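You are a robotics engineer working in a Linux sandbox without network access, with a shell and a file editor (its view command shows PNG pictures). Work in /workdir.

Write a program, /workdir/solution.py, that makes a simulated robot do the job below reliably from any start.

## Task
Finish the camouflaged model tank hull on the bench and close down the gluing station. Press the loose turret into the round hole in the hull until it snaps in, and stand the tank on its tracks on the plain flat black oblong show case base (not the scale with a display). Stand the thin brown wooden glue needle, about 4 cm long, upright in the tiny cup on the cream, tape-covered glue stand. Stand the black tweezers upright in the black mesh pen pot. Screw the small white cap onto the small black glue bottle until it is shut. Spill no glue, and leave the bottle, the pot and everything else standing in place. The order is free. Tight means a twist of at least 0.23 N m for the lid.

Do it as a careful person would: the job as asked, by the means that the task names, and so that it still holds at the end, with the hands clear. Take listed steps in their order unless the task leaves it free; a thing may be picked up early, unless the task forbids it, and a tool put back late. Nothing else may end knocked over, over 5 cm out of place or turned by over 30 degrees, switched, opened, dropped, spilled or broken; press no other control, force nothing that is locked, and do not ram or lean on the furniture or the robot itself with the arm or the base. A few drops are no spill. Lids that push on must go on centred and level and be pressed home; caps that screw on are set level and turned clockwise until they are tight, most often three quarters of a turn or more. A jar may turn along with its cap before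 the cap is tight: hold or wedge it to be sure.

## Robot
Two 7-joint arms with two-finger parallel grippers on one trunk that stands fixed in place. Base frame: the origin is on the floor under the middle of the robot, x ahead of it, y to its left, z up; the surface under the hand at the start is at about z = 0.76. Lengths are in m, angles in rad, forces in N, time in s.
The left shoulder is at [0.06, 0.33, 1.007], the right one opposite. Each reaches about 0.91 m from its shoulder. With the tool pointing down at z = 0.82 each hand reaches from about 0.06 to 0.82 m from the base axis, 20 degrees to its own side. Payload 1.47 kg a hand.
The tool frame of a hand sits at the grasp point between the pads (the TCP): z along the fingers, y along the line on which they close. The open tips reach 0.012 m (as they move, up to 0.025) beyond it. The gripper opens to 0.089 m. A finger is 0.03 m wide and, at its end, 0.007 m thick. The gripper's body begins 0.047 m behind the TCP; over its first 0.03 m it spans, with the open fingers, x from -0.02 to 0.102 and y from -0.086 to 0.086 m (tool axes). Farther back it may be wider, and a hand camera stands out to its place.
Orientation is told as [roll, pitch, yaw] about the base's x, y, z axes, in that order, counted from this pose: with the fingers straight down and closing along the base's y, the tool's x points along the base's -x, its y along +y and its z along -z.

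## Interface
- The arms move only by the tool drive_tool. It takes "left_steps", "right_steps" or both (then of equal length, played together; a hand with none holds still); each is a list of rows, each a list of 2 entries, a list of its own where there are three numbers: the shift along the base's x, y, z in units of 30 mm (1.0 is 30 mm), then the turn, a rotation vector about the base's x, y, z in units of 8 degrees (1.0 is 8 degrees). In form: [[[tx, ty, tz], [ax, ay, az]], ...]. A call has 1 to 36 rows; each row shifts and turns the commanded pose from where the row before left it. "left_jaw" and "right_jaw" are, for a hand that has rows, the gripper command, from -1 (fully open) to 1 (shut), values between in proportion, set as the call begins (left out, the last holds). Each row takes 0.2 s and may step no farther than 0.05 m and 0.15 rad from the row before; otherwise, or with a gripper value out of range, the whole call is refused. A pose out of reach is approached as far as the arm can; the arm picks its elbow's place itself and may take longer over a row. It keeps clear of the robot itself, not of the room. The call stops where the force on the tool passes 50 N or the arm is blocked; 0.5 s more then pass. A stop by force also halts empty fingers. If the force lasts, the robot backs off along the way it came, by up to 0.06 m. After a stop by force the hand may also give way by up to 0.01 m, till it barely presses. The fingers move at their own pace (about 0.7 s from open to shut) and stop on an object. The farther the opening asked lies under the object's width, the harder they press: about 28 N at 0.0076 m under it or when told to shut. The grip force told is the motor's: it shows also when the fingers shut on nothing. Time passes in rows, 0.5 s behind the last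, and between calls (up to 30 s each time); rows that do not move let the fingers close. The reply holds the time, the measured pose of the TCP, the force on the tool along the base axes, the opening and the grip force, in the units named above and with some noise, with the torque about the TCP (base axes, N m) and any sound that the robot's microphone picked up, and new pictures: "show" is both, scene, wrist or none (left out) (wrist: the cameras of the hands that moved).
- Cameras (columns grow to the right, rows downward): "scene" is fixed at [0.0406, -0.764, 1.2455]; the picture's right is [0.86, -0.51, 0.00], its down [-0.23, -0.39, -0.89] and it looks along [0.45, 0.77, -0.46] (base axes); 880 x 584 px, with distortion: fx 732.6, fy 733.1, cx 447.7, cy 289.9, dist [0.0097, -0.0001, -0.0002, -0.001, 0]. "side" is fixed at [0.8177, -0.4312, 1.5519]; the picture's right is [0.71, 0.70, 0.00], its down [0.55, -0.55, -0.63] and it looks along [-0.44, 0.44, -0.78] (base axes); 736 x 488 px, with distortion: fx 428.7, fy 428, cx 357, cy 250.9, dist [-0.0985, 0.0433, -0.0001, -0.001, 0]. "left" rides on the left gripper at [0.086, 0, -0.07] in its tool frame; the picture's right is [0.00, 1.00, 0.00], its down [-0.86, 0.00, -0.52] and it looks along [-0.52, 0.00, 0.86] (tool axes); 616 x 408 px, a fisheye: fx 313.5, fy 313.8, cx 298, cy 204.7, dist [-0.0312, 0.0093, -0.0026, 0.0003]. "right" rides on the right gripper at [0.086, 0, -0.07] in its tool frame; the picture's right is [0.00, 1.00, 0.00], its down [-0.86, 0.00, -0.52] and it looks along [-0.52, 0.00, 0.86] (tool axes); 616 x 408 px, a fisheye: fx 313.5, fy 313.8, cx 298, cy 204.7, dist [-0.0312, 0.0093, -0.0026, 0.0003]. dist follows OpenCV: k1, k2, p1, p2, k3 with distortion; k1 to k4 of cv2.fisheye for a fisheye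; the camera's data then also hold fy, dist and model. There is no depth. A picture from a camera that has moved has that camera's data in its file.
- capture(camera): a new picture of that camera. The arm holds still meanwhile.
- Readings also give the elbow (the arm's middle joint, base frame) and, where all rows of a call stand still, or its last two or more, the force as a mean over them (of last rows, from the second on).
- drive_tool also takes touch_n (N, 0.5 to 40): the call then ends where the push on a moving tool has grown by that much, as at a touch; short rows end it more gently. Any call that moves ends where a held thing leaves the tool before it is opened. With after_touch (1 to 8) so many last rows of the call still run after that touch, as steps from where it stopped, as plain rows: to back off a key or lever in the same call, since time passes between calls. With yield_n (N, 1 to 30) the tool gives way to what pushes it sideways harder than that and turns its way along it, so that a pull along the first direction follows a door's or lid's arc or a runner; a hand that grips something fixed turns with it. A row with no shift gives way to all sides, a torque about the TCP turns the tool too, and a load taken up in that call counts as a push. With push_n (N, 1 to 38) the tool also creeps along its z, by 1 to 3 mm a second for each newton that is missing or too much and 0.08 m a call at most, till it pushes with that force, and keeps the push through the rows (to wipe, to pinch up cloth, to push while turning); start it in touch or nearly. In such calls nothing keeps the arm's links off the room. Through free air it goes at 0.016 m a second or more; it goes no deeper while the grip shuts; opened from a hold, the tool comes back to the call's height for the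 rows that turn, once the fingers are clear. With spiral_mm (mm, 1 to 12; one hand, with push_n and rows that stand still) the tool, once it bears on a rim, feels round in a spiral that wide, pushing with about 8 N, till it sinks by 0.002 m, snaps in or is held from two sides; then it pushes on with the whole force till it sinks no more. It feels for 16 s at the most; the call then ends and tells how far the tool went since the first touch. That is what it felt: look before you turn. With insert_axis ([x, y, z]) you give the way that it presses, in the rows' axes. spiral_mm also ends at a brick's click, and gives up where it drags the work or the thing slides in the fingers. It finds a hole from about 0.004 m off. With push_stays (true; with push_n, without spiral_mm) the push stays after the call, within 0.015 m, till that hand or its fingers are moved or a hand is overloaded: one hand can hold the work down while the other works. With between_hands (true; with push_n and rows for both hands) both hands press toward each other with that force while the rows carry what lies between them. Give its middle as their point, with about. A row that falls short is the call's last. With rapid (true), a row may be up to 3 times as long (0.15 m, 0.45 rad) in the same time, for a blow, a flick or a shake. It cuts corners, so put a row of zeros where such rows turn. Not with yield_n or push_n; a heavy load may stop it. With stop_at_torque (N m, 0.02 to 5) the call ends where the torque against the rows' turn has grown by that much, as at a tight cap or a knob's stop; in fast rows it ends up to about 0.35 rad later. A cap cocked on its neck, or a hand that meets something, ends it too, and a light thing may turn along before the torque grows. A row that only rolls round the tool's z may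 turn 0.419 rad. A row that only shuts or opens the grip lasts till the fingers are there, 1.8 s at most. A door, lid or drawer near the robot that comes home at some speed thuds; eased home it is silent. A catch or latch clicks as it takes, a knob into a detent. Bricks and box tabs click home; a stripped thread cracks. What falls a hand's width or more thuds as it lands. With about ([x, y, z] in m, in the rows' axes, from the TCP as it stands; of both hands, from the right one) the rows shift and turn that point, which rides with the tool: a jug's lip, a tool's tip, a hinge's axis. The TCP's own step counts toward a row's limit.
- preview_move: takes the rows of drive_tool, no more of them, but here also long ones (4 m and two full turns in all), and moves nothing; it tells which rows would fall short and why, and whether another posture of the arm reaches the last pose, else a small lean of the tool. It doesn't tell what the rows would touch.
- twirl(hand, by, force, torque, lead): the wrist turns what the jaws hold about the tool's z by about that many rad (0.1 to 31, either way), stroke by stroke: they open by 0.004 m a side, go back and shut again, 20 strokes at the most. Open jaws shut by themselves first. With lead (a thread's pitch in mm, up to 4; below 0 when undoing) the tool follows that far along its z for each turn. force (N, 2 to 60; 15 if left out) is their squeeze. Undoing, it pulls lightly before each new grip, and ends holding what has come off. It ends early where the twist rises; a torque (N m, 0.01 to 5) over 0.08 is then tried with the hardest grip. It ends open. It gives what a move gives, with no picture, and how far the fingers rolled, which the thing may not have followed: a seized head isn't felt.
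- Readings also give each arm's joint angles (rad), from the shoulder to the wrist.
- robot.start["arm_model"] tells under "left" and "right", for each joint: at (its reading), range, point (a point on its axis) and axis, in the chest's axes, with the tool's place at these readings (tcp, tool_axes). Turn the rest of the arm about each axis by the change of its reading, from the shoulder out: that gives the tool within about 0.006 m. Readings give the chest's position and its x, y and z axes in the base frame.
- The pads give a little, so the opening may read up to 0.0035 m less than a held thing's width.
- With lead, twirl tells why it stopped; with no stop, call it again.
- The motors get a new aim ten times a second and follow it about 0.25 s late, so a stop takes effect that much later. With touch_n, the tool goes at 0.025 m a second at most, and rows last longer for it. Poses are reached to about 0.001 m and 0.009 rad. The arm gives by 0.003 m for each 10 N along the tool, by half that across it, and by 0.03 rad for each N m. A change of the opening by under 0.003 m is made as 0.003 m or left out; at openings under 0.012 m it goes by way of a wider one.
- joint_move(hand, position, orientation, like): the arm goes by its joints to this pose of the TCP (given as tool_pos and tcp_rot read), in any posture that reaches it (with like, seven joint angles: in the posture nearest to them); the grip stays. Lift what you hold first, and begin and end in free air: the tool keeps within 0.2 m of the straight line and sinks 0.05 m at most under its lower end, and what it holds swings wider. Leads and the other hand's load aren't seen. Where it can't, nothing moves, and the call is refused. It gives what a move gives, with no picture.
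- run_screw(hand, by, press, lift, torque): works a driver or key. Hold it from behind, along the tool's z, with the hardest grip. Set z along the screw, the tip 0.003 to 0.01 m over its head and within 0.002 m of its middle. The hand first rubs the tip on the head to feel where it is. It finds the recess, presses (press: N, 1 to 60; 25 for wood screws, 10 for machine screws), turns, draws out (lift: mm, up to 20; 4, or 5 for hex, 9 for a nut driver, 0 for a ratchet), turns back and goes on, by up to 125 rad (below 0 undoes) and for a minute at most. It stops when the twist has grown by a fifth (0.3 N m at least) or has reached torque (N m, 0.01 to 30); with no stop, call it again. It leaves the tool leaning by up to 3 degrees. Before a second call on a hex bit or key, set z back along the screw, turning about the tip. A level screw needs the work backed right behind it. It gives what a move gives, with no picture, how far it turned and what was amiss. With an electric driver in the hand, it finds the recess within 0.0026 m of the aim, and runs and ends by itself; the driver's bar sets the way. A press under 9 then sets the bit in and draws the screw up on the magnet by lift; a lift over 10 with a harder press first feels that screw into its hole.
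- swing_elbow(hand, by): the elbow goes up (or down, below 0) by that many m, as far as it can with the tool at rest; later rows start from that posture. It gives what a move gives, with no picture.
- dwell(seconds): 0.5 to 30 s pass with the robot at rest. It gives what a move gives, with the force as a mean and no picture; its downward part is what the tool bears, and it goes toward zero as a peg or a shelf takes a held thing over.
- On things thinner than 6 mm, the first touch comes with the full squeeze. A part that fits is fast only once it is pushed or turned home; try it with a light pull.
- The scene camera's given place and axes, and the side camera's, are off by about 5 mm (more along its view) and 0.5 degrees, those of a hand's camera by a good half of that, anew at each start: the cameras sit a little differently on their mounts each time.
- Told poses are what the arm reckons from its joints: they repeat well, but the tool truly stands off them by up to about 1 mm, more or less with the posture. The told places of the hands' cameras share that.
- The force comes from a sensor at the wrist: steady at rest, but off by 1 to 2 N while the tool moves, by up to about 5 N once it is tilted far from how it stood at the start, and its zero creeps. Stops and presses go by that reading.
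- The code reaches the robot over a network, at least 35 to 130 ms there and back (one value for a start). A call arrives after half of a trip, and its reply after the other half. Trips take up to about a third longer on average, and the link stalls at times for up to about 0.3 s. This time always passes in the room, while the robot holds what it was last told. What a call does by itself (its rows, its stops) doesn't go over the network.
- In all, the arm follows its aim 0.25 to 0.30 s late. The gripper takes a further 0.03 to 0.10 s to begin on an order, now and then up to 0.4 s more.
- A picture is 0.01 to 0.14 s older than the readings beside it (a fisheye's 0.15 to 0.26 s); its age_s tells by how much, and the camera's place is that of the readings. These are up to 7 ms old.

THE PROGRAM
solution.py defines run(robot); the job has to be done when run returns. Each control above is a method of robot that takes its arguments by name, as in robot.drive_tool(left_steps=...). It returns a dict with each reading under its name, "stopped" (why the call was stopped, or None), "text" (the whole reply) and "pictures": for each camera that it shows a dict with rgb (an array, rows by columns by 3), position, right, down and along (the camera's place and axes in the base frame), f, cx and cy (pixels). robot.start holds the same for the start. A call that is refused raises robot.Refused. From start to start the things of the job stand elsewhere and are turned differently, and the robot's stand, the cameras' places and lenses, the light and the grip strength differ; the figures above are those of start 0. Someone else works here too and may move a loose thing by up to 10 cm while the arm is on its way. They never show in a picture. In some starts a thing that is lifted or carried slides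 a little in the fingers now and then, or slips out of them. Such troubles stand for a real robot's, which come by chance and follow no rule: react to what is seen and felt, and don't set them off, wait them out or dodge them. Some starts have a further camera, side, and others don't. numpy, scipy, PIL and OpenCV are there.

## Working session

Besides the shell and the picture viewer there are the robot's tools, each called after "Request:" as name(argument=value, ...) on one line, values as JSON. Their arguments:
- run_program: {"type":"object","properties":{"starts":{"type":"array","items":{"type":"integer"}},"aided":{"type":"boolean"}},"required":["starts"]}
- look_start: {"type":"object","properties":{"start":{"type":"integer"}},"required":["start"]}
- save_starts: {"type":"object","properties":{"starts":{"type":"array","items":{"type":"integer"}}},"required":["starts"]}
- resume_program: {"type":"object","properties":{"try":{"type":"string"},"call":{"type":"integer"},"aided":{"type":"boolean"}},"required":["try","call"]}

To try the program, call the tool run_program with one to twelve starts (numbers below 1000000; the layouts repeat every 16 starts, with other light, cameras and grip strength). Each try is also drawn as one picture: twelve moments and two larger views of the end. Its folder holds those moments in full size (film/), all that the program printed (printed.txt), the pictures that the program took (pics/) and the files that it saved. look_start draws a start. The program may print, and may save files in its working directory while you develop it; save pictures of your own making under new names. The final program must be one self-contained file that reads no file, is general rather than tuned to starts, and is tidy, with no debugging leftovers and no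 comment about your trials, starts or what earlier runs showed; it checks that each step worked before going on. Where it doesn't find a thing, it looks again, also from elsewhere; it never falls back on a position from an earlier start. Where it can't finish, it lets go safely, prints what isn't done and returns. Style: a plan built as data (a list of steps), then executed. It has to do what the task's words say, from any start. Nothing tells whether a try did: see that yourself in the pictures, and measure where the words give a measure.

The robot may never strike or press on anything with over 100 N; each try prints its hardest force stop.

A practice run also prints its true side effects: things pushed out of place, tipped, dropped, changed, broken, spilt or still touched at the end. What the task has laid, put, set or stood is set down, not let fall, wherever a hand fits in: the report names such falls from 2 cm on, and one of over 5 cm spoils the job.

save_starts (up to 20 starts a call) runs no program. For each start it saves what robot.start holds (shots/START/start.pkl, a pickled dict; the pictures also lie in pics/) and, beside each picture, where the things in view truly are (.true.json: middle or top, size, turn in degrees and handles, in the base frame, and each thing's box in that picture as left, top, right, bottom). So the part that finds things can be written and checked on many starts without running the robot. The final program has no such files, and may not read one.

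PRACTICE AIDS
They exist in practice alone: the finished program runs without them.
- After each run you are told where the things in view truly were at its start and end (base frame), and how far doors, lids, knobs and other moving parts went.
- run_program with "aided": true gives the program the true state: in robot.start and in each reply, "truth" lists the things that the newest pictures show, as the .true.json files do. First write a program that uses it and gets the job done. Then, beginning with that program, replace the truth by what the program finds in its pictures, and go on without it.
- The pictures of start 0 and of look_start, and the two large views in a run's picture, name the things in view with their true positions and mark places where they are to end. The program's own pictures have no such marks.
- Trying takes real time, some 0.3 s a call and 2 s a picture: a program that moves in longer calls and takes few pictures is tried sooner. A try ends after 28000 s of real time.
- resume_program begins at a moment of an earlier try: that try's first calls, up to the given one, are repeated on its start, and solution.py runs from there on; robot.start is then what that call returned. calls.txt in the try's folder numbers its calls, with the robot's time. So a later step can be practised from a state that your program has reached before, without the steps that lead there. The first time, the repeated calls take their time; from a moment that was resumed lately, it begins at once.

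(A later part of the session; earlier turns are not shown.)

```bash
cd /workdir; mkdir -p tools view; cat > tools/summ.py <<'E'
import json,glob,pickle,sys
import numpy as np
for s in map(int,sys.argv[1:]):
    d=pickle.load(open(f'shots/{s}/start.pkl','rb'))
    T={}
    for f in glob.glob(f'shots/{s}/pics/*.true.json'):
        for t in json.load(open(f))['things']: T[t['name']]=t
    print('---',s,list(d['pictures']), 'L',d['left_tool_pos'],'R',d['right_tool_pos'], 'scene',d['pictures']['scene']['position'], d['pictures']['scene']['rgb'].shape, d['pictures']['left']['rgb'].shape, d['pictures']['left']['f'], d['pictures']['left']['model'])
    for n in ['model tank hull','show case','glue needle','glue cup','black tweezers','pen pot','lens glue bottle','lid','grey turret tray']:
        t=T.get(n)
        if t: print('   ',n,t.get('centre',t.get('top')),t['size'],t['yaw'],t.get('tilt'),t.get('foot_top_z'))
        else: print('   ',n,'missing')
    print('    others',[k for k in T if k not in ['model tank hull','show case','glue needle','glue cup','black tweezers','pen pot','lens glue bottle','lid','grey turret tray']])
E
python3 tools/summ.py 0 1 2 3 4 5 6 7 8 9 10 11 12 13 14 15
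```

```text
--- 0 ['scene', 'right', 'left', 'side'] L [0.4278, 0.1764, 1.07] R [0.3956, -0.2405, 1.0853] scene [ 0.0406 -0.764   1.2455] (584, 880, 3) (408, 616, 3) 313.5 fisheye
    model tank hull [0.368, 0.074, 0.771] [0.05, 0.104, 0.022] -106.0 0 [0.76, 0.782]
    show case [0.316, 0.19, 0.766] [0.08, 0.17, 0.012] -86.0 0 [0.76, 0.772]
    glue needle [0.273, 0.125, 0.762] [0.004, 0.003, 0.035] -90.0 90 [0.76, 0.763]
    glue cup [0.331, -0.041, 0.779] [0.01, 0.01] -90.0 None None
    black tweezers [0.264, -0.289, 0.764] [0.14, 0.004, 0.009] -65.0 0 [0.76, 0.769]
    pen pot [0.62, -0.237, 0.764] [0.055, 0.055] 113.0 None None
    lens glue bottle [0.664, -0.089, 0.796] [0.027, 0.027, 0.073] 116.0 0 [0.76, 0.833]
    lid [0.48, -0.22, 0.768] [0.018, 0.018, 0.016] -90.0 0 [0.76, 0.776]
    grey turret tray [0.585, 0.215, 0.768] [0.17, 0.135, 0.016] -90.0 0 [0.76, 0.776]
    others ['case', 'curing box power switch', 'used foil sheet', 'holographic foil sheet', 'clear backing film', 'dusting brush', 'curing box start button']
--- 1 ['scene', 'right', 'left', 'side'] L [0.3818, 0.0869, 1.1155] R [0.3733, -0.2738, 1.0917] scene [1.0855 0.4047 1.1982] (584, 880, 3) (408, 616, 3) 313.5 fisheye
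    model tank hull [0.353, 0.042, 0.771] [0.05, 0.104, 0.022] -99.0 0 [0.76, 0.782]
    show case missing
    glue needle [0.273, 0.075, 0.762] [0.004, 0.003, 0.035] -90.0 90 [0.76, 0.763]
    glue cup [0.331, -0.091, 0.779] [0.01, 0.01] -90.0 None None
    black tweezers [0.227, -0.172, 0.764] [0.14, 0.004, 0.009] 82.0 0 [0.76, 0.769]
    pen pot [0.638, -0.321, 0.764] [0.055, 0.055] 98.0 None None
    lens glue bottle [0.622, -0.211, 0.796] [0.027, 0.027, 0.073] 130.0 0 [0.76, 0.833]
    lid [0.48, -0.27, 0.768] [0.018, 0.018, 0.016] -90.0 0 [0.76, 0.776]
    grey turret tray missing
    others ['case', 'curing box power switch', 'used foil sheet', 'holographic foil sheet', 'clear backing film', 'model road wheel', 'model stowage box', 'small parts tin']
--- 2 ['scene', 'right', 'left', 'side'] L [0.3467, 0.1826, 1.1184] R [0.4345, -0.1589, 1.0165] scene [0.7514 0.7419 1.1442] (584, 880, 3) (408, 616, 3) 313.5 fisheye
    model tank hull [0.396, 0.051, 0.771] [0.05, 0.104, 0.022] -95.0 0 [0.76, 0.782]
    show case missing
    glue needle [0.323, 0.125, 0.762] [0.004, 0.003, 0.035] -90.0 90 [0.76, 0.763]
    glue cup [0.381, -0.041, 0.779] [0.01, 0.01] -90.0 None None
    black tweezers [0.342, -0.275, 0.764] [0.14, 0.004, 0.009] -18.0 0 [0.76, 0.769]
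    pen pot [0.607, -0.259, 0.764] [0.055, 0.055] 80.0 None None
    lens glue bottle [0.489, 0.08, 0.796] [0.027, 0.027, 0.073] 86.0 0 [0.76, 0.833]
    lid [0.53, -0.22, 0.768] [0.018, 0.018, 0.016] -90.0 0 [0.76, 0.776]
    grey turret tray missing
    others ['case', 'holographic foil sheet', 'model road wheel', 'used foil sheet', 'small parts tin', 'clear backing film', 'curing box power switch', 'rolled tape scrap']
--- 3 ['scene', 'right', 'left', 'side'] L [0.4232, 0.1875, 1.0747] R [0.4318, -0.1669, 1.0427] scene [ 1.5297 -0.0859  1.3796] (584, 880, 3) (408, 616, 3) 313.5 fisheye
    model tank hull [0.365, 0.127, 0.771] [0.05, 0.104, 0.022] 93.0 0 [0.76, 0.782]
    show case missing
    glue needle [0.273, 0.125, 0.762] [0.004, 0.003, 0.035] -90.0 90 [0.76, 0.763]
    glue cup [0.331, -0.041, 0.779] [0.01, 0.01] -90.0 None None
    black tweezers [0.227, -0.122, 0.764] [0.14, 0.004, 0.009] 82.0 0 [0.76, 0.769]
    pen pot [0.651, -0.196, 0.764] [0.055, 0.055] -66.0 None None
    lens glue bottle [0.438, -0.199, 0.796] [0.027, 0.027, 0.073] -17.0 0 [0.76, 0.833]
    lid [0.48, -0.22, 0.768] [0.018, 0.018, 0.016] -90.0 0 [0.76, 0.776]
    grey turret tray missing
    others ['case', 'curing box power switch', 'model road wheel', 'used foil sheet', 'holographic foil sheet', 'small parts tin', 'rolled tape scrap']
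--- 4 ['scene', 'right', 'left', 'side'] L [0.374, 0.1143, 1.1123] R [0.3412, -0.1925, 1.1181] scene [ 0.8317 -0.6622  1.235 ] (584, 880, 3) (408, 616, 3) 313.5 fisheye
    model tank hull [0.409, 0.103, 0.771] [0.05, 0.104, 0.022] 19.0 0 [0.76, 0.782]
    show case [0.38, 0.22, 0.766] [0.08, 0.17, 0.012] -90.0 0 [0.76, 0.772]
    glue needle [0.323, 0.125, 0.762] [0.004, 0.003, 0.035] -90.0 90 [0.76, 0.763]
    glue cup [0.381, -0.041, 0.779] [0.01, 0.01] -90.0 None None
    black tweezers [0.318, -0.26, 0.764] [0.14, 0.004, 0.009] 175.0 0 [0.76, 0.769]
    pen pot [0.637, -0.195, 0.764] [0.055, 0.055] -162.0 None None
    lens glue bottle [0.544, -0.172, 0.796] [0.027, 0.027, 0.073] -138.0 0 [0.76, 0.833]
    lid missing
    grey turret tray missing
    others ['case', 'clear backing film', 'black tweezers leaf', 'model road wheel', 'used foil sheet', 'holographic foil sheet', 'curing box power switch', 'model stowage box']
--- 5 ['scene', 'right', 'left', 'side'] L [0.4155, 0.2036, 1.034] R [0.3727, -0.1181, 1.0892] scene [ 1.0493 -0.5075  1.1757] (584, 880, 3) (408, 616, 3) 313.5 fisheye
    model tank hull [0.396, 0.101, 0.771] [0.05, 0.104, 0.022] -95.0 0 [0.76, 0.782]
    show case [0.312, 0.234, 0.766] [0.08, 0.17, 0.012] -99.0 0 [0.76, 0.772]
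    glue needle [0.323, 0.175, 0.762] [0.004, 0.003, 0.035] -90.0 90 [0.76, 0.763]
    glue cup [0.381, 0.009, 0.779] [0.01, 0.01] -90.0 None None
    black tweezers [0.314, -0.24, 0.764] [0.14, 0.004, 0.009] -115.0 0 [0.76, 0.769]
    pen pot [0.637, -0.186, 0.764] [0.055, 0.055] 156.0 None None
    lens glue bottle [0.479, -0.094, 0.796] [0.027, 0.027, 0.073] 20.0 0 [0.76, 0.833]
    lid missing
    grey turret tray missing
    others ['case', 'model stowage box', 'foil snippet', 'foil offcut', 'model road wheel', 'taped glue stand', 'rolled tape scrap', 'holographic foil sheet']
--- 6 ['scene', 'right', 'left', 'side'] L [0.3615, 0.1504, 1.0944] R [0.3751, -0.1133, 1.0701] scene [1.2129 0.1602 1.2764] (584, 880, 3) (408, 616, 3) 313.5 fisheye
    model tank hull [0.51, 0.209, 0.771] [0.05, 0.104, 0.022] 6.0 0 [0.76, 0.782]
    show case missing
    glue needle [0.323, 0.175, 0.762] [0.004, 0.003, 0.035] -90.0 90 [0.76, 0.763]
    glue cup [0.381, 0.009, 0.779] [0.01, 0.01] -90.0 None None
    black tweezers [0.277, -0.072, 0.764] [0.14, 0.004, 0.009] 82.0 0 [0.76, 0.769]
    pen pot [0.687, -0.173, 0.764] [0.055, 0.055] 41.0 None None
    lens glue bottle [0.41, -0.243, 0.796] [0.027, 0.027, 0.073] -116.0 0 [0.76, 0.833]
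    lid missing
    grey turret tray missing
    others ['case', 'holographic foil sheet', 'clear backing film', 'used foil sheet', 'model hatch', 'model road wheel', 'model stowage box', 'small parts tin', 'black tweezers leaf']
--- 7 ['scene', 'right', 'left', 'side'] L [0.3512, 0.1736, 1.1117] R [0.5333, -0.2705, 1.0116] scene [ 1.1702 -0.1202  1.1717] (584, 880, 3) (408, 616, 3) 313.5 fisheye
    model tank hull [0.371, 0.128, 0.771] [0.05, 0.104, 0.022] 101.0 0 [0.76, 0.782]
    show case missing
    glue needle [0.273, 0.125, 0.762] [0.004, 0.003, 0.035] -90.0 90 [0.76, 0.763]
    glue cup [0.331, -0.041, 0.779] [0.01, 0.01] -90.0 None None
    black tweezers [0.227, -0.122, 0.764] [0.14, 0.004, 0.009] 82.0 0 [0.76, 0.769]
    pen pot [0.626, -0.185, 0.809] [0.08, 0.08, 0.098] -172.0 0 [0.76, 0.858]
    lens glue bottle [0.454, -0.16, 0.796] [0.027, 0.027, 0.073] 66.0 0 [0.76, 0.833]
    lid [0.48, -0.22, 0.768] [0.018, 0.018, 0.016] -90.0 0 [0.76, 0.776]
    grey turret tray missing
    others ['case', 'curing box power switch', 'curing box', 'curing box start button', 'curing box drawer', 'used foil sheet', 'magnifying glass', 'holographic foil sheet']
--- 8 ['scene', 'right', 'left', 'side'] L [0.442, 0.1359, 1.0433] R [0.5115, -0.304, 1.0338] scene [1.2685 0.1434 1.1186] (584, 880, 3) (408, 616, 3) 313.5 fisheye
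    model tank hull [0.437, 0.104, 0.771] [0.05, 0.104, 0.022] -124.0 0 [0.76, 0.782]
    show case [0.38, 0.22, 0.766] [0.08, 0.17, 0.012] -90.0 0 [0.76, 0.772]
    glue needle [0.323, 0.125, 0.762] [0.004, 0.003, 0.035] -90.0 90 [0.76, 0.763]
    glue cup [0.381, -0.041, 0.779] [0.01, 0.01] -90.0 None None
    black tweezers [0.297, -0.295, 0.764] [0.14, 0.004, 0.009] -30.0 0 [0.76, 0.769]
    pen pot [0.682, -0.25, 0.809] [0.08, 0.08, 0.098] -135.0 0 [0.76, 0.858]
    lens glue bottle [0.539, -0.264, 0.796] [0.027, 0.027, 0.073] -6.0 0 [0.76, 0.833]
    lid [0.53, -0.22, 0.768] [0.018, 0.018, 0.016] -90.0 0 [0.76, 0.776]
    grey turret tray missing
    others ['case', 'curing box power switch', 'curing box start button', 'curing box', 'curing box drawer', 'model stowage box', 'used foil sheet']
--- 9 ['scene', 'right', 'left', 'side'] L [0.3797, 0.0947, 1.1039] R [0.4578, -0.2275, 1.0165] scene [0.829  0.7622 1.1213] (584, 880, 3) (408, 616, 3) 313.5 fisheye
    model tank hull [0.413, 0.074, 0.771] [0.05, 0.104, 0.022] -10.0 0 [0.76, 0.782]
    show case missing
    glue needle [0.323, 0.125, 0.762] [0.004, 0.003, 0.035] -90.0 90 [0.76, 0.763]
    glue cup [0.381, -0.041, 0.779] [0.01, 0.01] -90.0 None None
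    black tweezers [0.321, -0.26, 0.764] [0.14, 0.004, 0.009] -177.0 0 [0.76, 0.769]
    pen pot [0.696, -0.252, 0.764] [0.055, 0.055] -102.0 None None
    lens glue bottle [0.555, -0.163, 0.796] [0.027, 0.027, 0.073] 74.0 0 [0.76, 0.833]
    lid [0.53, -0.22, 0.768] [0.018, 0.018, 0.016] -90.0 0 [0.76, 0.776]
    grey turret tray missing
    others ['case', 'curing box power switch', 'used foil sheet', 'holographic foil sheet', 'clear backing film', 'black tweezers leaf', 'model road wheel', 'model hatch', 'small parts tin']
--- 10 ['scene', 'right', 'left', 'side'] L [0.4448, 0.2357, 1.0233] R [0.4357, -0.1573, 1.0702] scene [ 0.5132 -0.7608  1.2814] (584, 880, 3) (408, 616, 3) 313.5 fisheye
    model tank hull [0.331, 0.148, 0.771] [0.05, 0.104, 0.022] 165.0 0 [0.76, 0.782]
    show case [0.316, 0.278, 0.766] [0.08, 0.17, 0.012] -92.0 0 [0.76, 0.772]
    glue needle [0.273, 0.175, 0.762] [0.004, 0.003, 0.035] -90.0 90 [0.76, 0.763]
    glue cup [0.331, 0.009, 0.779] [0.01, 0.01] -90.0 None None
    black tweezers [0.227, -0.072, 0.764] [0.14, 0.004, 0.009] 82.0 0 [0.76, 0.769]
    pen pot [0.654, -0.178, 0.764] [0.055, 0.055] -148.0 None None
    lens glue bottle [0.528, -0.121, 0.796] [0.027, 0.027, 0.073] 156.0 0 [0.76, 0.833]
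    lid [0.48, -0.17, 0.768] [0.018, 0.018, 0.016] -90.0 0 [0.76, 0.776]
    grey turret tray [0.585, 0.265, 0.768] [0.17, 0.135, 0.016] -90.0 0 [0.76, 0.776]
    others ['case', 'curing box power switch', 'dusting brush', 'model stowage box', 'model turret', 'foil snippet', 'used foil sheet']
--- 11 ['scene', 'right', 'left', 'side'] L [0.3692, 0.1311, 1.0831] R [0.4632, -0.2782, 1.0334] scene [0.9704 0.5787 1.1472] (584, 880, 3) (408, 616, 3) 313.5 fisheye
    model tank hull [0.33, 0.09, 0.771] [0.05, 0.104, 0.022] 14.0 0 [0.76, 0.782]
    show case missing
    glue needle [0.273, 0.125, 0.762] [0.004, 0.003, 0.035] -90.0 90 [0.76, 0.763]
    glue cup [0.331, -0.041, 0.779] [0.01, 0.01] -90.0 None None
    black tweezers [0.242, -0.299, 0.764] [0.14, 0.004, 0.009] -58.0 0 [0.76, 0.769]
    pen pot [0.637, -0.231, 0.809] [0.08, 0.08, 0.098] 59.0 0 [0.76, 0.858]
    lens glue bottle [0.25, -0.127, 0.796] [0.027, 0.027, 0.073] 81.0 0 [0.76, 0.833]
    lid [0.48, -0.22, 0.768] [0.018, 0.018, 0.016] -90.0 0 [0.76, 0.776]
    grey turret tray missing
    others ['case', 'curing box power switch', 'curing box', 'curing box start button', 'curing box drawer', 'used foil sheet', 'holographic foil sheet', 'clear backing film']
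--- 12 ['scene', 'right', 'left', 'side'] L [0.431, 0.1671, 1.0512] R [0.408, -0.219, 1.0781] scene [0.9617 0.5709 1.2898] (584, 880, 3) (408, 616, 3) 313.5 fisheye
    model tank hull [0.346, 0.051, 0.771] [0.05, 0.104, 0.022] -95.0 0 [0.76, 0.782]
    show case [0.35, 0.203, 0.766] [0.08, 0.17, 0.012] -178.0 0 [0.76, 0.772]
    glue needle [0.273, 0.125, 0.762] [0.004, 0.003, 0.035] -90.0 90 [0.76, 0.763]
    glue cup [0.331, -0.041, 0.779] [0.01, 0.01] -90.0 None None
    black tweezers [0.225, -0.147, 0.764] [0.14, 0.004, 0.009] 126.0 0 [0.76, 0.769]
    pen pot [0.636, -0.247, 0.764] [0.055, 0.055] -118.0 None None
    lens glue bottle [0.615, -0.161, 0.796] [0.027, 0.027, 0.073] 134.0 0 [0.76, 0.833]
    lid [0.48, -0.22, 0.768] [0.018, 0.018, 0.016] -90.0 0 [0.76, 0.776]
    grey turret tray [0.585, 0.215, 0.768] [0.17, 0.135, 0.016] -90.0 0 [0.76, 0.776]
    others ['case', 'curing box power switch', 'used foil sheet', 'model stowage box', 'dusting brush', 'foil snippet', 'holographic foil sheet']
--- 13 ['scene', 'right', 'left', 'side'] L [0.4153, 0.2047, 1.0238] R [0.3649, -0.1418, 1.08] scene [1.1844 0.3101 1.1071] (584, 880, 3) (408, 616, 3) 313.5 fisheye
    model tank hull [0.394, 0.142, 0.771] [0.05, 0.104, 0.022] 180.0 0 [0.76, 0.782]
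    show case [0.306, 0.272, 0.766] [0.08, 0.17, 0.012] -76.0 0 [0.76, 0.772]
    glue needle [0.273, 0.175, 0.762] [0.004, 0.003, 0.035] -90.0 90 [0.76, 0.763]
    glue cup [0.331, 0.009, 0.779] [0.01, 0.01] -90.0 None None
    black tweezers [0.319, -0.256, 0.764] [0.14, 0.004, 0.009] -10.0 0 [0.76, 0.769]
    pen pot [0.635, -0.199, 0.764] [0.055, 0.055] 160.0 None None
    lens glue bottle [0.513, -0.223, 0.796] [0.027, 0.027, 0.073] -59.0 0 [0.76, 0.833]
    lid missing
    grey turret tray [0.585, 0.265, 0.768] [0.17, 0.135, 0.016] -90.0 0 [0.76, 0.776]
    others ['case', 'model stowage box', 'foil snippet', 'curing box power switch', 'foil offcut', 'dusting brush', 'used foil sheet']
--- 14 ['scene', 'right', 'left', 'side'] L [0.4456, 0.1256, 1.04] R [0.3646, -0.1431, 1.0789] scene [1.068  0.3111 1.2806] (584, 880, 3) (408, 616, 3) 313.5 fisheye
    model tank hull [0.43, 0.169, 0.771] [0.05, 0.104, 0.022] 161.0 0 [0.76, 0.782]
    show case missing
    glue needle [0.273, 0.175, 0.762] [0.004, 0.003, 0.035] -90.0 90 [0.76, 0.763]
    glue cup [0.331, 0.009, 0.779] [0.01, 0.01] -90.0 None None
    black tweezers [0.201, -0.209, 0.764] [0.14, 0.004, 0.009] -85.0 0 [0.76, 0.769]
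    pen pot [0.583, -0.211, 0.764] [0.055, 0.055] 180.0 None None
    lens glue bottle [0.413, -0.244, 0.796] [0.027, 0.027, 0.073] 124.0 0 [0.76, 0.833]
    lid missing
    grey turret tray missing
    others ['case', 'model stowage box', 'foil offcut', 'foil snippet', 'curing box power switch', 'model road wheel', 'rolled tape scrap', 'small parts tin']
--- 15 ['scene', 'right', 'left', 'side'] L [0.4455, 0.1254, 1.0272] R [0.3952, -0.2409, 1.0735] scene [0.9029 0.5254 1.2851] (584, 880, 3) (408, 616, 3) 313.5 fisheye
    model tank hull [0.426, 0.087, 0.771] [0.05, 0.104, 0.022] -79.0 0 [0.76, 0.782]
    show case missing
    glue needle [0.273, 0.125, 0.762] [0.004, 0.003, 0.035] -90.0 90 [0.76, 0.763]
    glue cup [0.331, -0.041, 0.779] [0.01, 0.01] -90.0 None None
    black tweezers [0.278, -0.301, 0.764] [0.14, 0.004, 0.009] -85.0 0 [0.76, 0.769]
    pen pot [0.552, -0.252, 0.809] [0.08, 0.08, 0.098] 14.0 0 [0.76, 0.858]
    lens glue bottle [0.396, -0.309, 0.796] [0.027, 0.027, 0.073] -72.0 0 [0.76, 0.833]
    lid [0.48, -0.22, 0.768] [0.018, 0.018, 0.016] -90.0 0 [0.76, 0.776]
    grey turret tray [0.585, 0.215, 0.768] [0.17, 0.135, 0.016] -90.0 0 [0.76, 0.776]
    others ['case', 'curing box power switch', 'model stowage box', 'foil snippet', 'foil offcut', 'model road wheel']
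```

```bash
cd /workdir; cat > tools/mont.py <<'E'
import sys,cv2,numpy as np
def mont(files,cols,out,w=None):
    ims=[cv2.imread(f) if isinstance(f,str) else f for f in files]
    if w is None: w=ims[0].shape[1]
    ims=[cv2.resize(i,(w,int(i.shape[0]*w/i.shape[1])),interpolation=cv2.INTER_AREA if i.shape[1]>w else cv2.INTER_CUBIC) for i in ims]
    h=max(i.shape[0] for i in ims)
    ims=[cv2.copyMakeBorder(i,0,h-i.shape[0],0,0,cv2.BORDER_CONSTANT) for i in ims]
    while len(ims)%cols: ims.append(np.zeros_like(ims[0]))
    cv2.imwrite(out,np.vstack([np.hstack(ims[i:i+cols]) for i in range(0,len(ims),cols)]))
if __name__=='__main__':
    mont(sys.argv[4:],int(sys.argv[2]),sys.argv[1],int(sys.argv[3]) or None)
E
python3 tools/mont.py view/a.png 2 880 shots/{0,1,2,3}/pics/000_scene.png;python3 tools/mont.py view/b.png 2 880 shots/{4,5,6,7}/pics/000_scene.png
```

```text
(no output)
```

View /workdir/view/a.png

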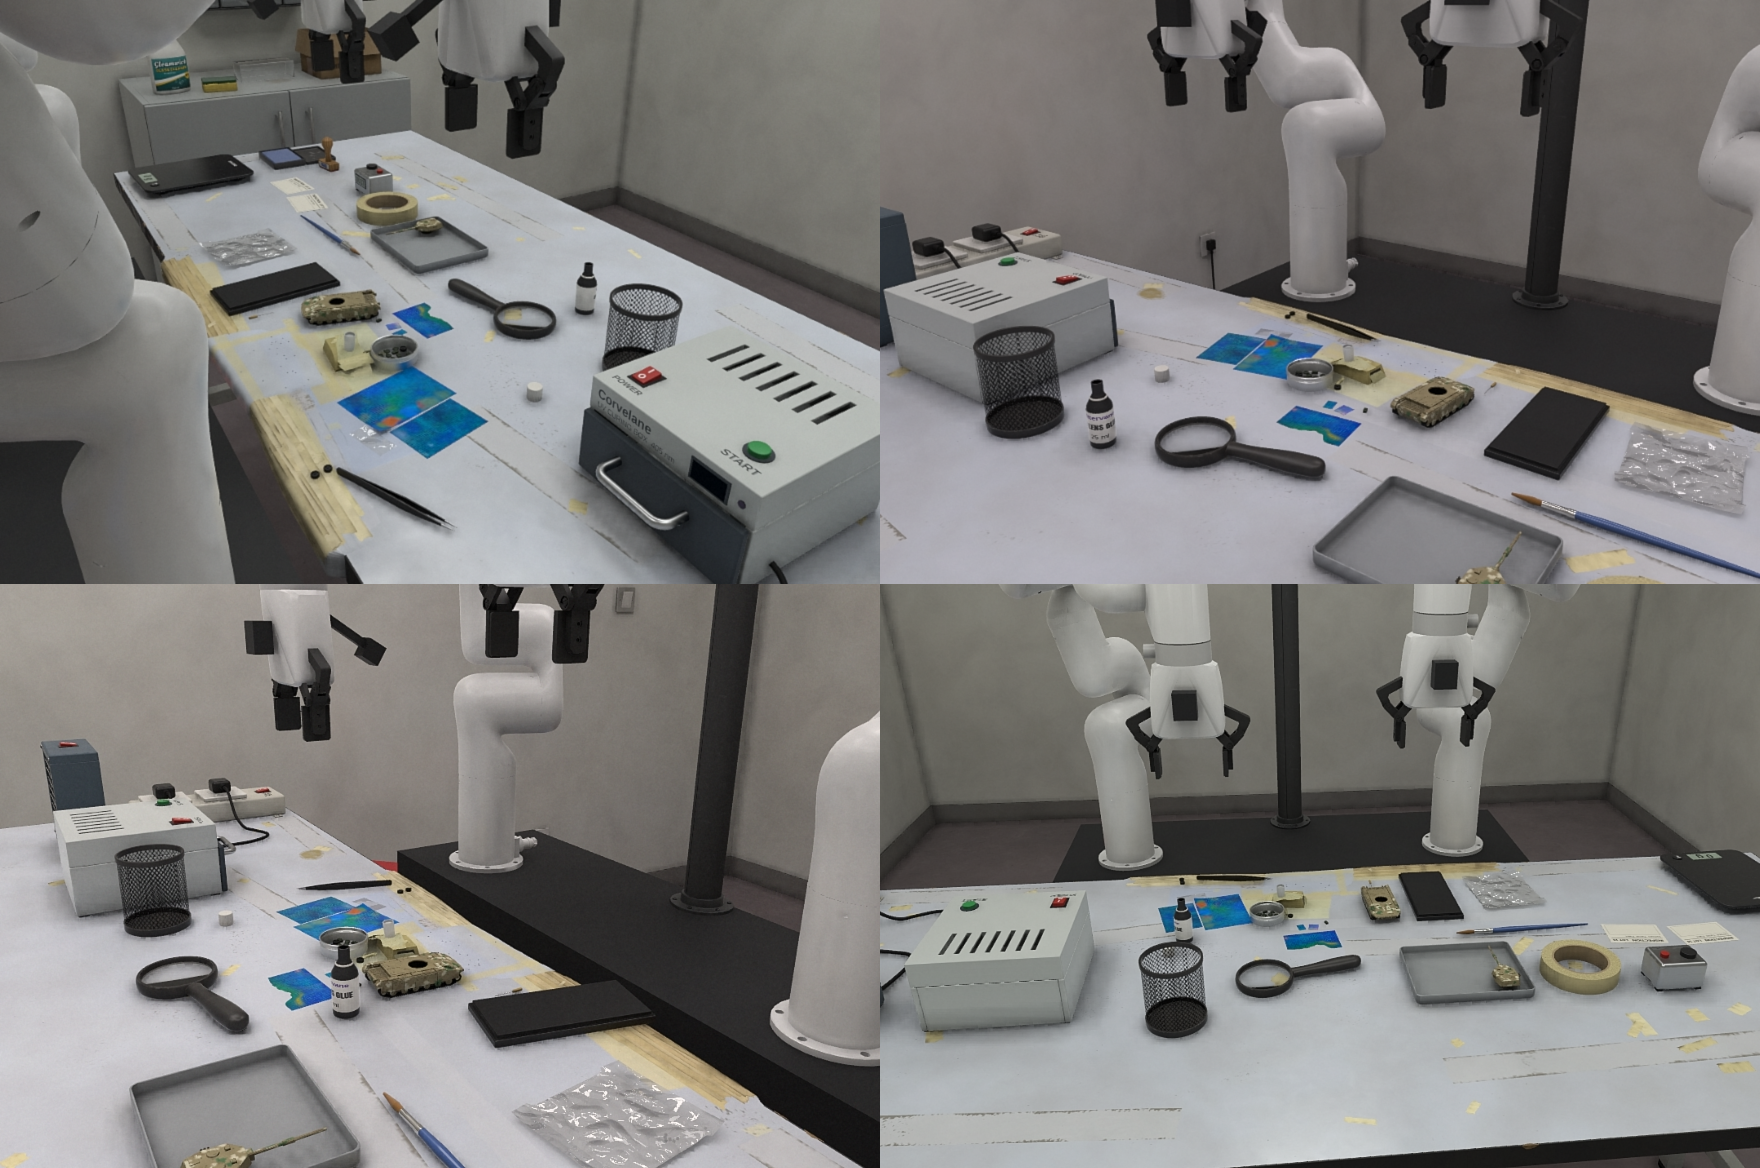

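View /workdir/view/b.png

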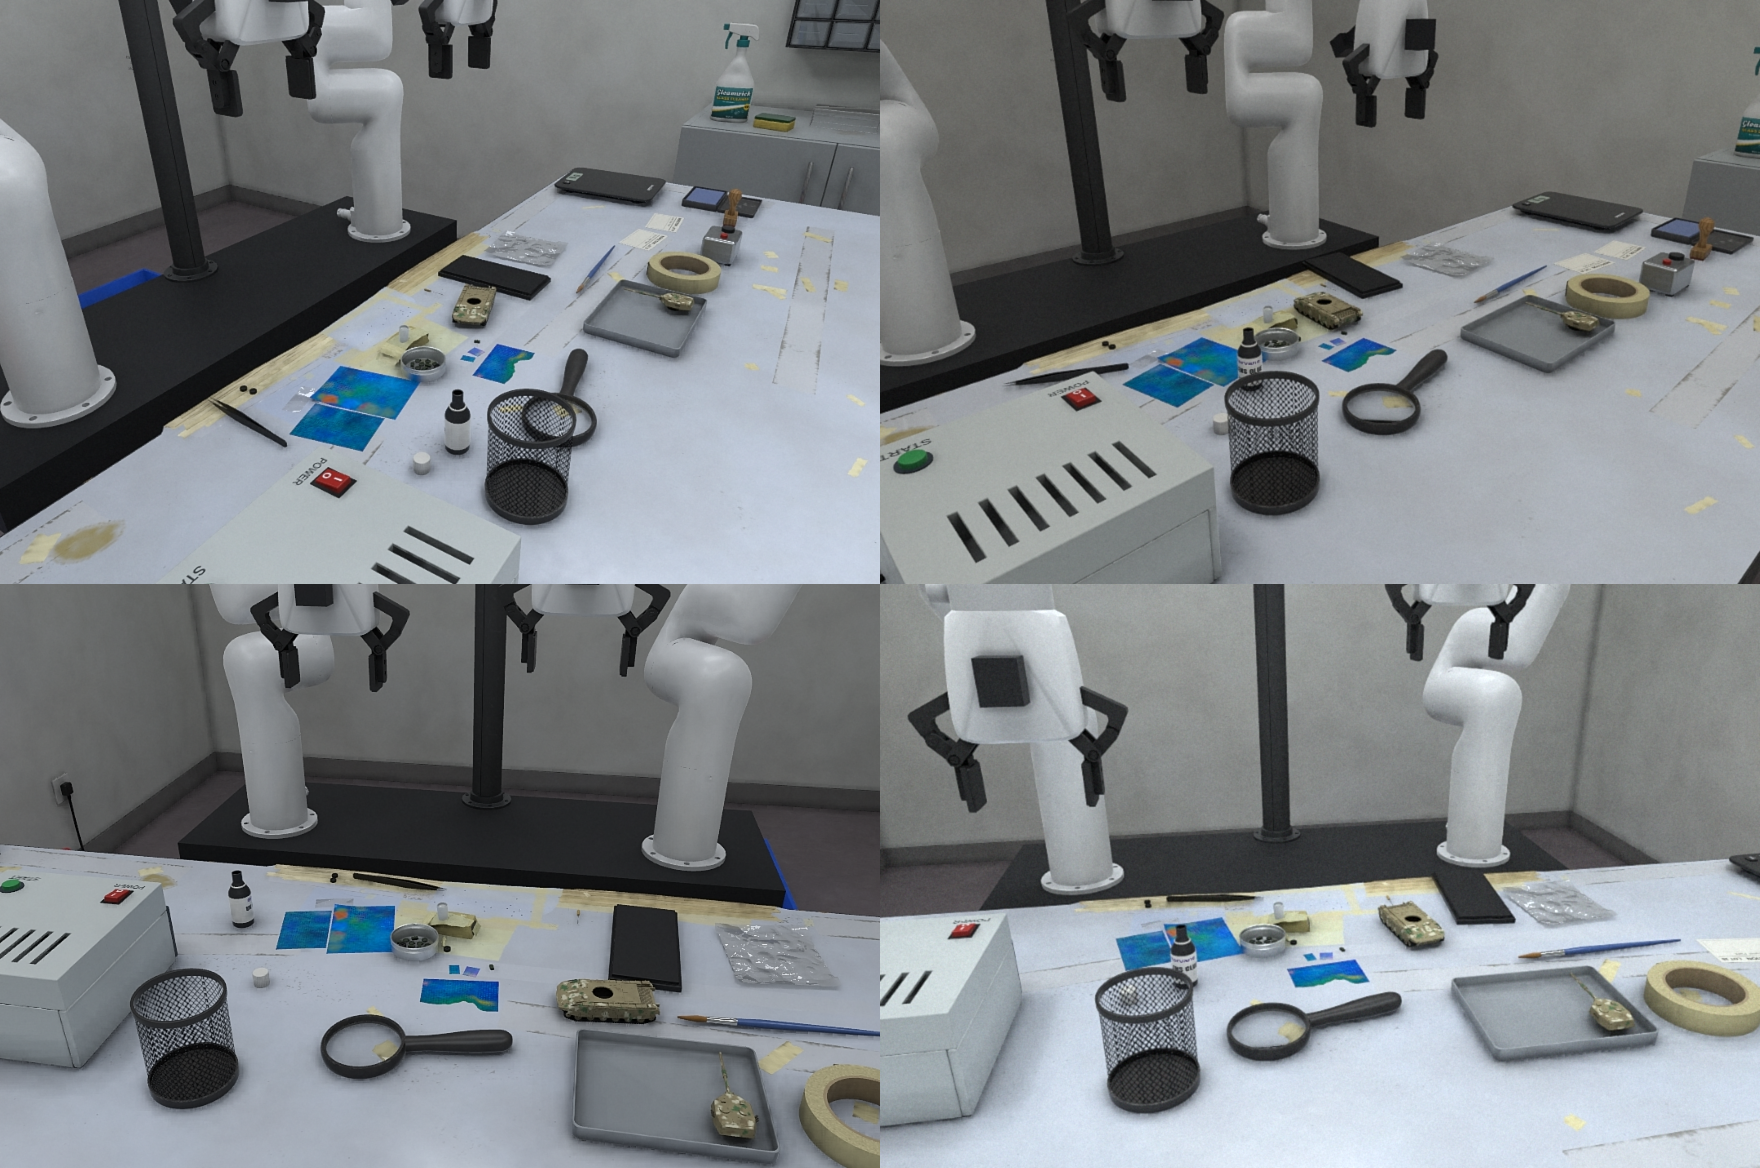

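```bash
cd /workdir; python3 tools/mont.py view/a.png 2 880 shots/{8,9,10,11}/pics/000_scene.png;python3 tools/mont.py view/b.png 2 880 shots/{12,13,14,15}/pics/000_scene.png; python3 - <<'E'
import json,glob
seen={}
for f in sorted(glob.glob('shots/*/pics/*.true.json')):
    for t in json.load(open(f))['things']:
        k=t['name']+('/top' if 'top' in t else '')
        if k not in seen: seen[k]=(f,t)
for k,(f,t) in seen.items():
    t=dict(t); t.pop('corners',0); t.pop('own_corners',0); t.pop('box',0)
    print(f.split('/')[1],t)
E
```

```text
0 {'name': 'model tank hull', 'centre': [0.368, 0.074, 0.771], 'size': [0.05, 0.104, 0.022], 'yaw': -106.0, 'tilt': 0, 'foot_top_z': [0.76, 0.782]}
0 {'name': 'case', 'top': [0.316, 0.19, 0.772], 'size': [0.068, 0.158], 'yaw': -86.0}
0 {'name': 'glue needle', 'centre': [0.273, 0.125, 0.762], 'size': [0.004, 0.003, 0.035], 'yaw': -90.0, 'tilt': 90, 'foot_top_z': [0.76, 0.763]}
0 {'name': 'glue cup', 'top': [0.331, -0.041, 0.779], 'size': [0.01, 0.01], 'yaw': -90.0}
0 {'name': 'black tweezers', 'centre': [0.264, -0.289, 0.764], 'size': [0.14, 0.004, 0.009], 'yaw': -65.0, 'tilt': 0, 'foot_top_z': [0.76, 0.769]}
0 {'name': 'pen pot', 'top': [0.62, -0.237, 0.764], 'size': [0.055, 0.055], 'yaw': 113.0}
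0 {'name': 'lens glue bottle', 'centre': [0.664, -0.089, 0.796], 'size': [0.027, 0.027, 0.073], 'yaw': 116.0, 'tilt': 0, 'foot_top_z': [0.76, 0.833]}
0 {'name': 'curing box power switch', 'centre': [0.495, -0.365, 0.866], 'handles': [[0.502, -0.365, 0.871], [0.486, -0.365, 0.869]], 'moves': 'turns', 'axis': [0.0, -1.0, 0.0], 'pivot': [0.495, -0.365, 0.865], 'now': 8.0, 'shut_open': [8.0, -8.0]}
0 {'name': 'show case', 'centre': [0.316, 0.19, 0.766], 'size': [0.08, 0.17, 0.012], 'yaw': -86.0, 'tilt': 0, 'foot_top_z': [0.76, 0.772]}
0 {'name': 'lid', 'centre': [0.48, -0.22, 0.768], 'size': [0.018, 0.018, 0.016], 'yaw': -90.0, 'tilt': 0, 'foot_top_z': [0.76, 0.776]}
0 {'name': 'used foil sheet', 'centre': [0.36, -0.212, 0.76], 'top_z': 0.761, 'lies_open': 1.0}
0 {'name': 'holographic foil sheet', 'centre': [0.345, -0.141, 0.76], 'top_z': 0.765, 'lies_open': 1.0}
0 {'name': 'clear backing film', 'centre': [0.288, -0.196, 0.76], 'top_z': 0.76, 'lies_open': 1.0}
0 {'name': 'dusting brush', 'centre': [0.462, 0.345, 0.765], 'size': [0.225, 0.009, 0.01], 'yaw': -86.0, 'tilt': 0, 'foot_top_z': [0.76, 0.77]}
0 {'name': 'curing box start button', 'centre': [0.495, -0.49, 0.867], 'handles': [[0.495, -0.49, 0.871]], 'moves': 'slides', 'axis': [0.0, 0.0, -1.0], 'now': -0.0, 'shut_open': [0.0, 0.004]}
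0 {'name': 'grey turret tray', 'centre': [0.585, 0.215, 0.768], 'size': [0.17, 0.135, 0.016], 'yaw': -90.0, 'tilt': 0, 'foot_top_z': [0.76, 0.776]}
1 {'name': 'model road wheel', 'centre': [0.384, -0.13, 0.766], 'size': [0.009, 0.009, 0.004], 'yaw': 83.0, 'tilt': 0, 'foot_top_z': [0.764, 0.768]}
1 {'name': 'model stowage box', 'centre': [0.365, -0.119, 0.766], 'size': [0.008, 0.004, 0.003], 'yaw': -61.0, 'tilt': 0, 'foot_top_z': [0.764, 0.767]}
1 {'name': 'small parts tin', 'centre': [0.38, -0.116, 0.769], 'size': [0.056, 0.056, 0.018], 'yaw': -90.0, 'tilt': 0, 'foot_top_z': [0.76, 0.778]}
10 {'name': 'model turret', 'centre': [0.585, 0.317, 0.773], 'size': [0.036, 0.105, 0.018], 'yaw': -89.0, 'tilt': 0, 'foot_top_z': [0.764, 0.782]}
10 {'name': 'foil snippet', 'centre': [0.416, 0.058, 0.76], 'top_z': 0.76, 'lies_open': 1.0}
11 {'name': 'curing box', 'centre': [0.55, -0.43, 0.812], 'size': [0.19, 0.19, 0.105], 'yaw': -90.0, 'tilt': 0, 'foot_top_z': [0.76, 0.865]}
11 {'name': 'pen pot', 'centre': [0.637, -0.231, 0.809], 'size': [0.08, 0.08, 0.098], 'yaw': 59.0, 'tilt': 0, 'foot_top_z': [0.76, 0.858]}
11 {'name': 'curing box drawer', 'centre': [0.499, -0.43, 0.782], 'handles': [[0.418, -0.43, 0.806]], 'moves': 'slides', 'axis': [-1.0, 0.0, 0.0], 'now': 0.0, 'shut_open': [0.0, 0.15]}
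13 {'name': 'foil offcut', 'centre': [0.458, 0.051, 0.76], 'top_z': 0.76, 'lies_open': 1.0}
14 {'name': 'rolled tape scrap', 'centre': [0.362, 0.016, 0.762], 'size': [0.02, 0.004, 0.004], 'yaw': 7.0, 'tilt': 0, 'foot_top_z': [0.76, 0.764]}
4 {'name': 'black tweezers leaf', 'centre': [0.325, -0.265, 0.764], 'handles': [[0.307, -0.265, 0.764]], 'moves': 'turns', 'axis': [0.0, 0.0, -1.0], 'pivot': [0.365, -0.267, 0.764], 'now': -0.0, 'shut_open': [0.0, 2.0]}
5 {'name': 'taped glue stand', 'centre': [0.377, 0.011, 0.779], 'size': [0.079, 0.04, 0.038], 'yaw': -97.0, 'tilt': 0, 'foot_top_z': [0.76, 0.798]}
6 {'name': 'model hatch', 'centre': [0.42, -0.029, 0.765], 'size': [0.007, 0.007, 0.002], 'yaw': 3.0, 'tilt': 0, 'foot_top_z': [0.764, 0.766]}
7 {'name': 'magnifying glass', 'centre': [0.56, -0.025, 0.769], 'size': [0.19, 0.083, 0.018], 'yaw': -78.0, 'tilt': 0, 'foot_top_z': [0.76, 0.778], 'handles': [[0.55, 0.022, 0.769]]}
```

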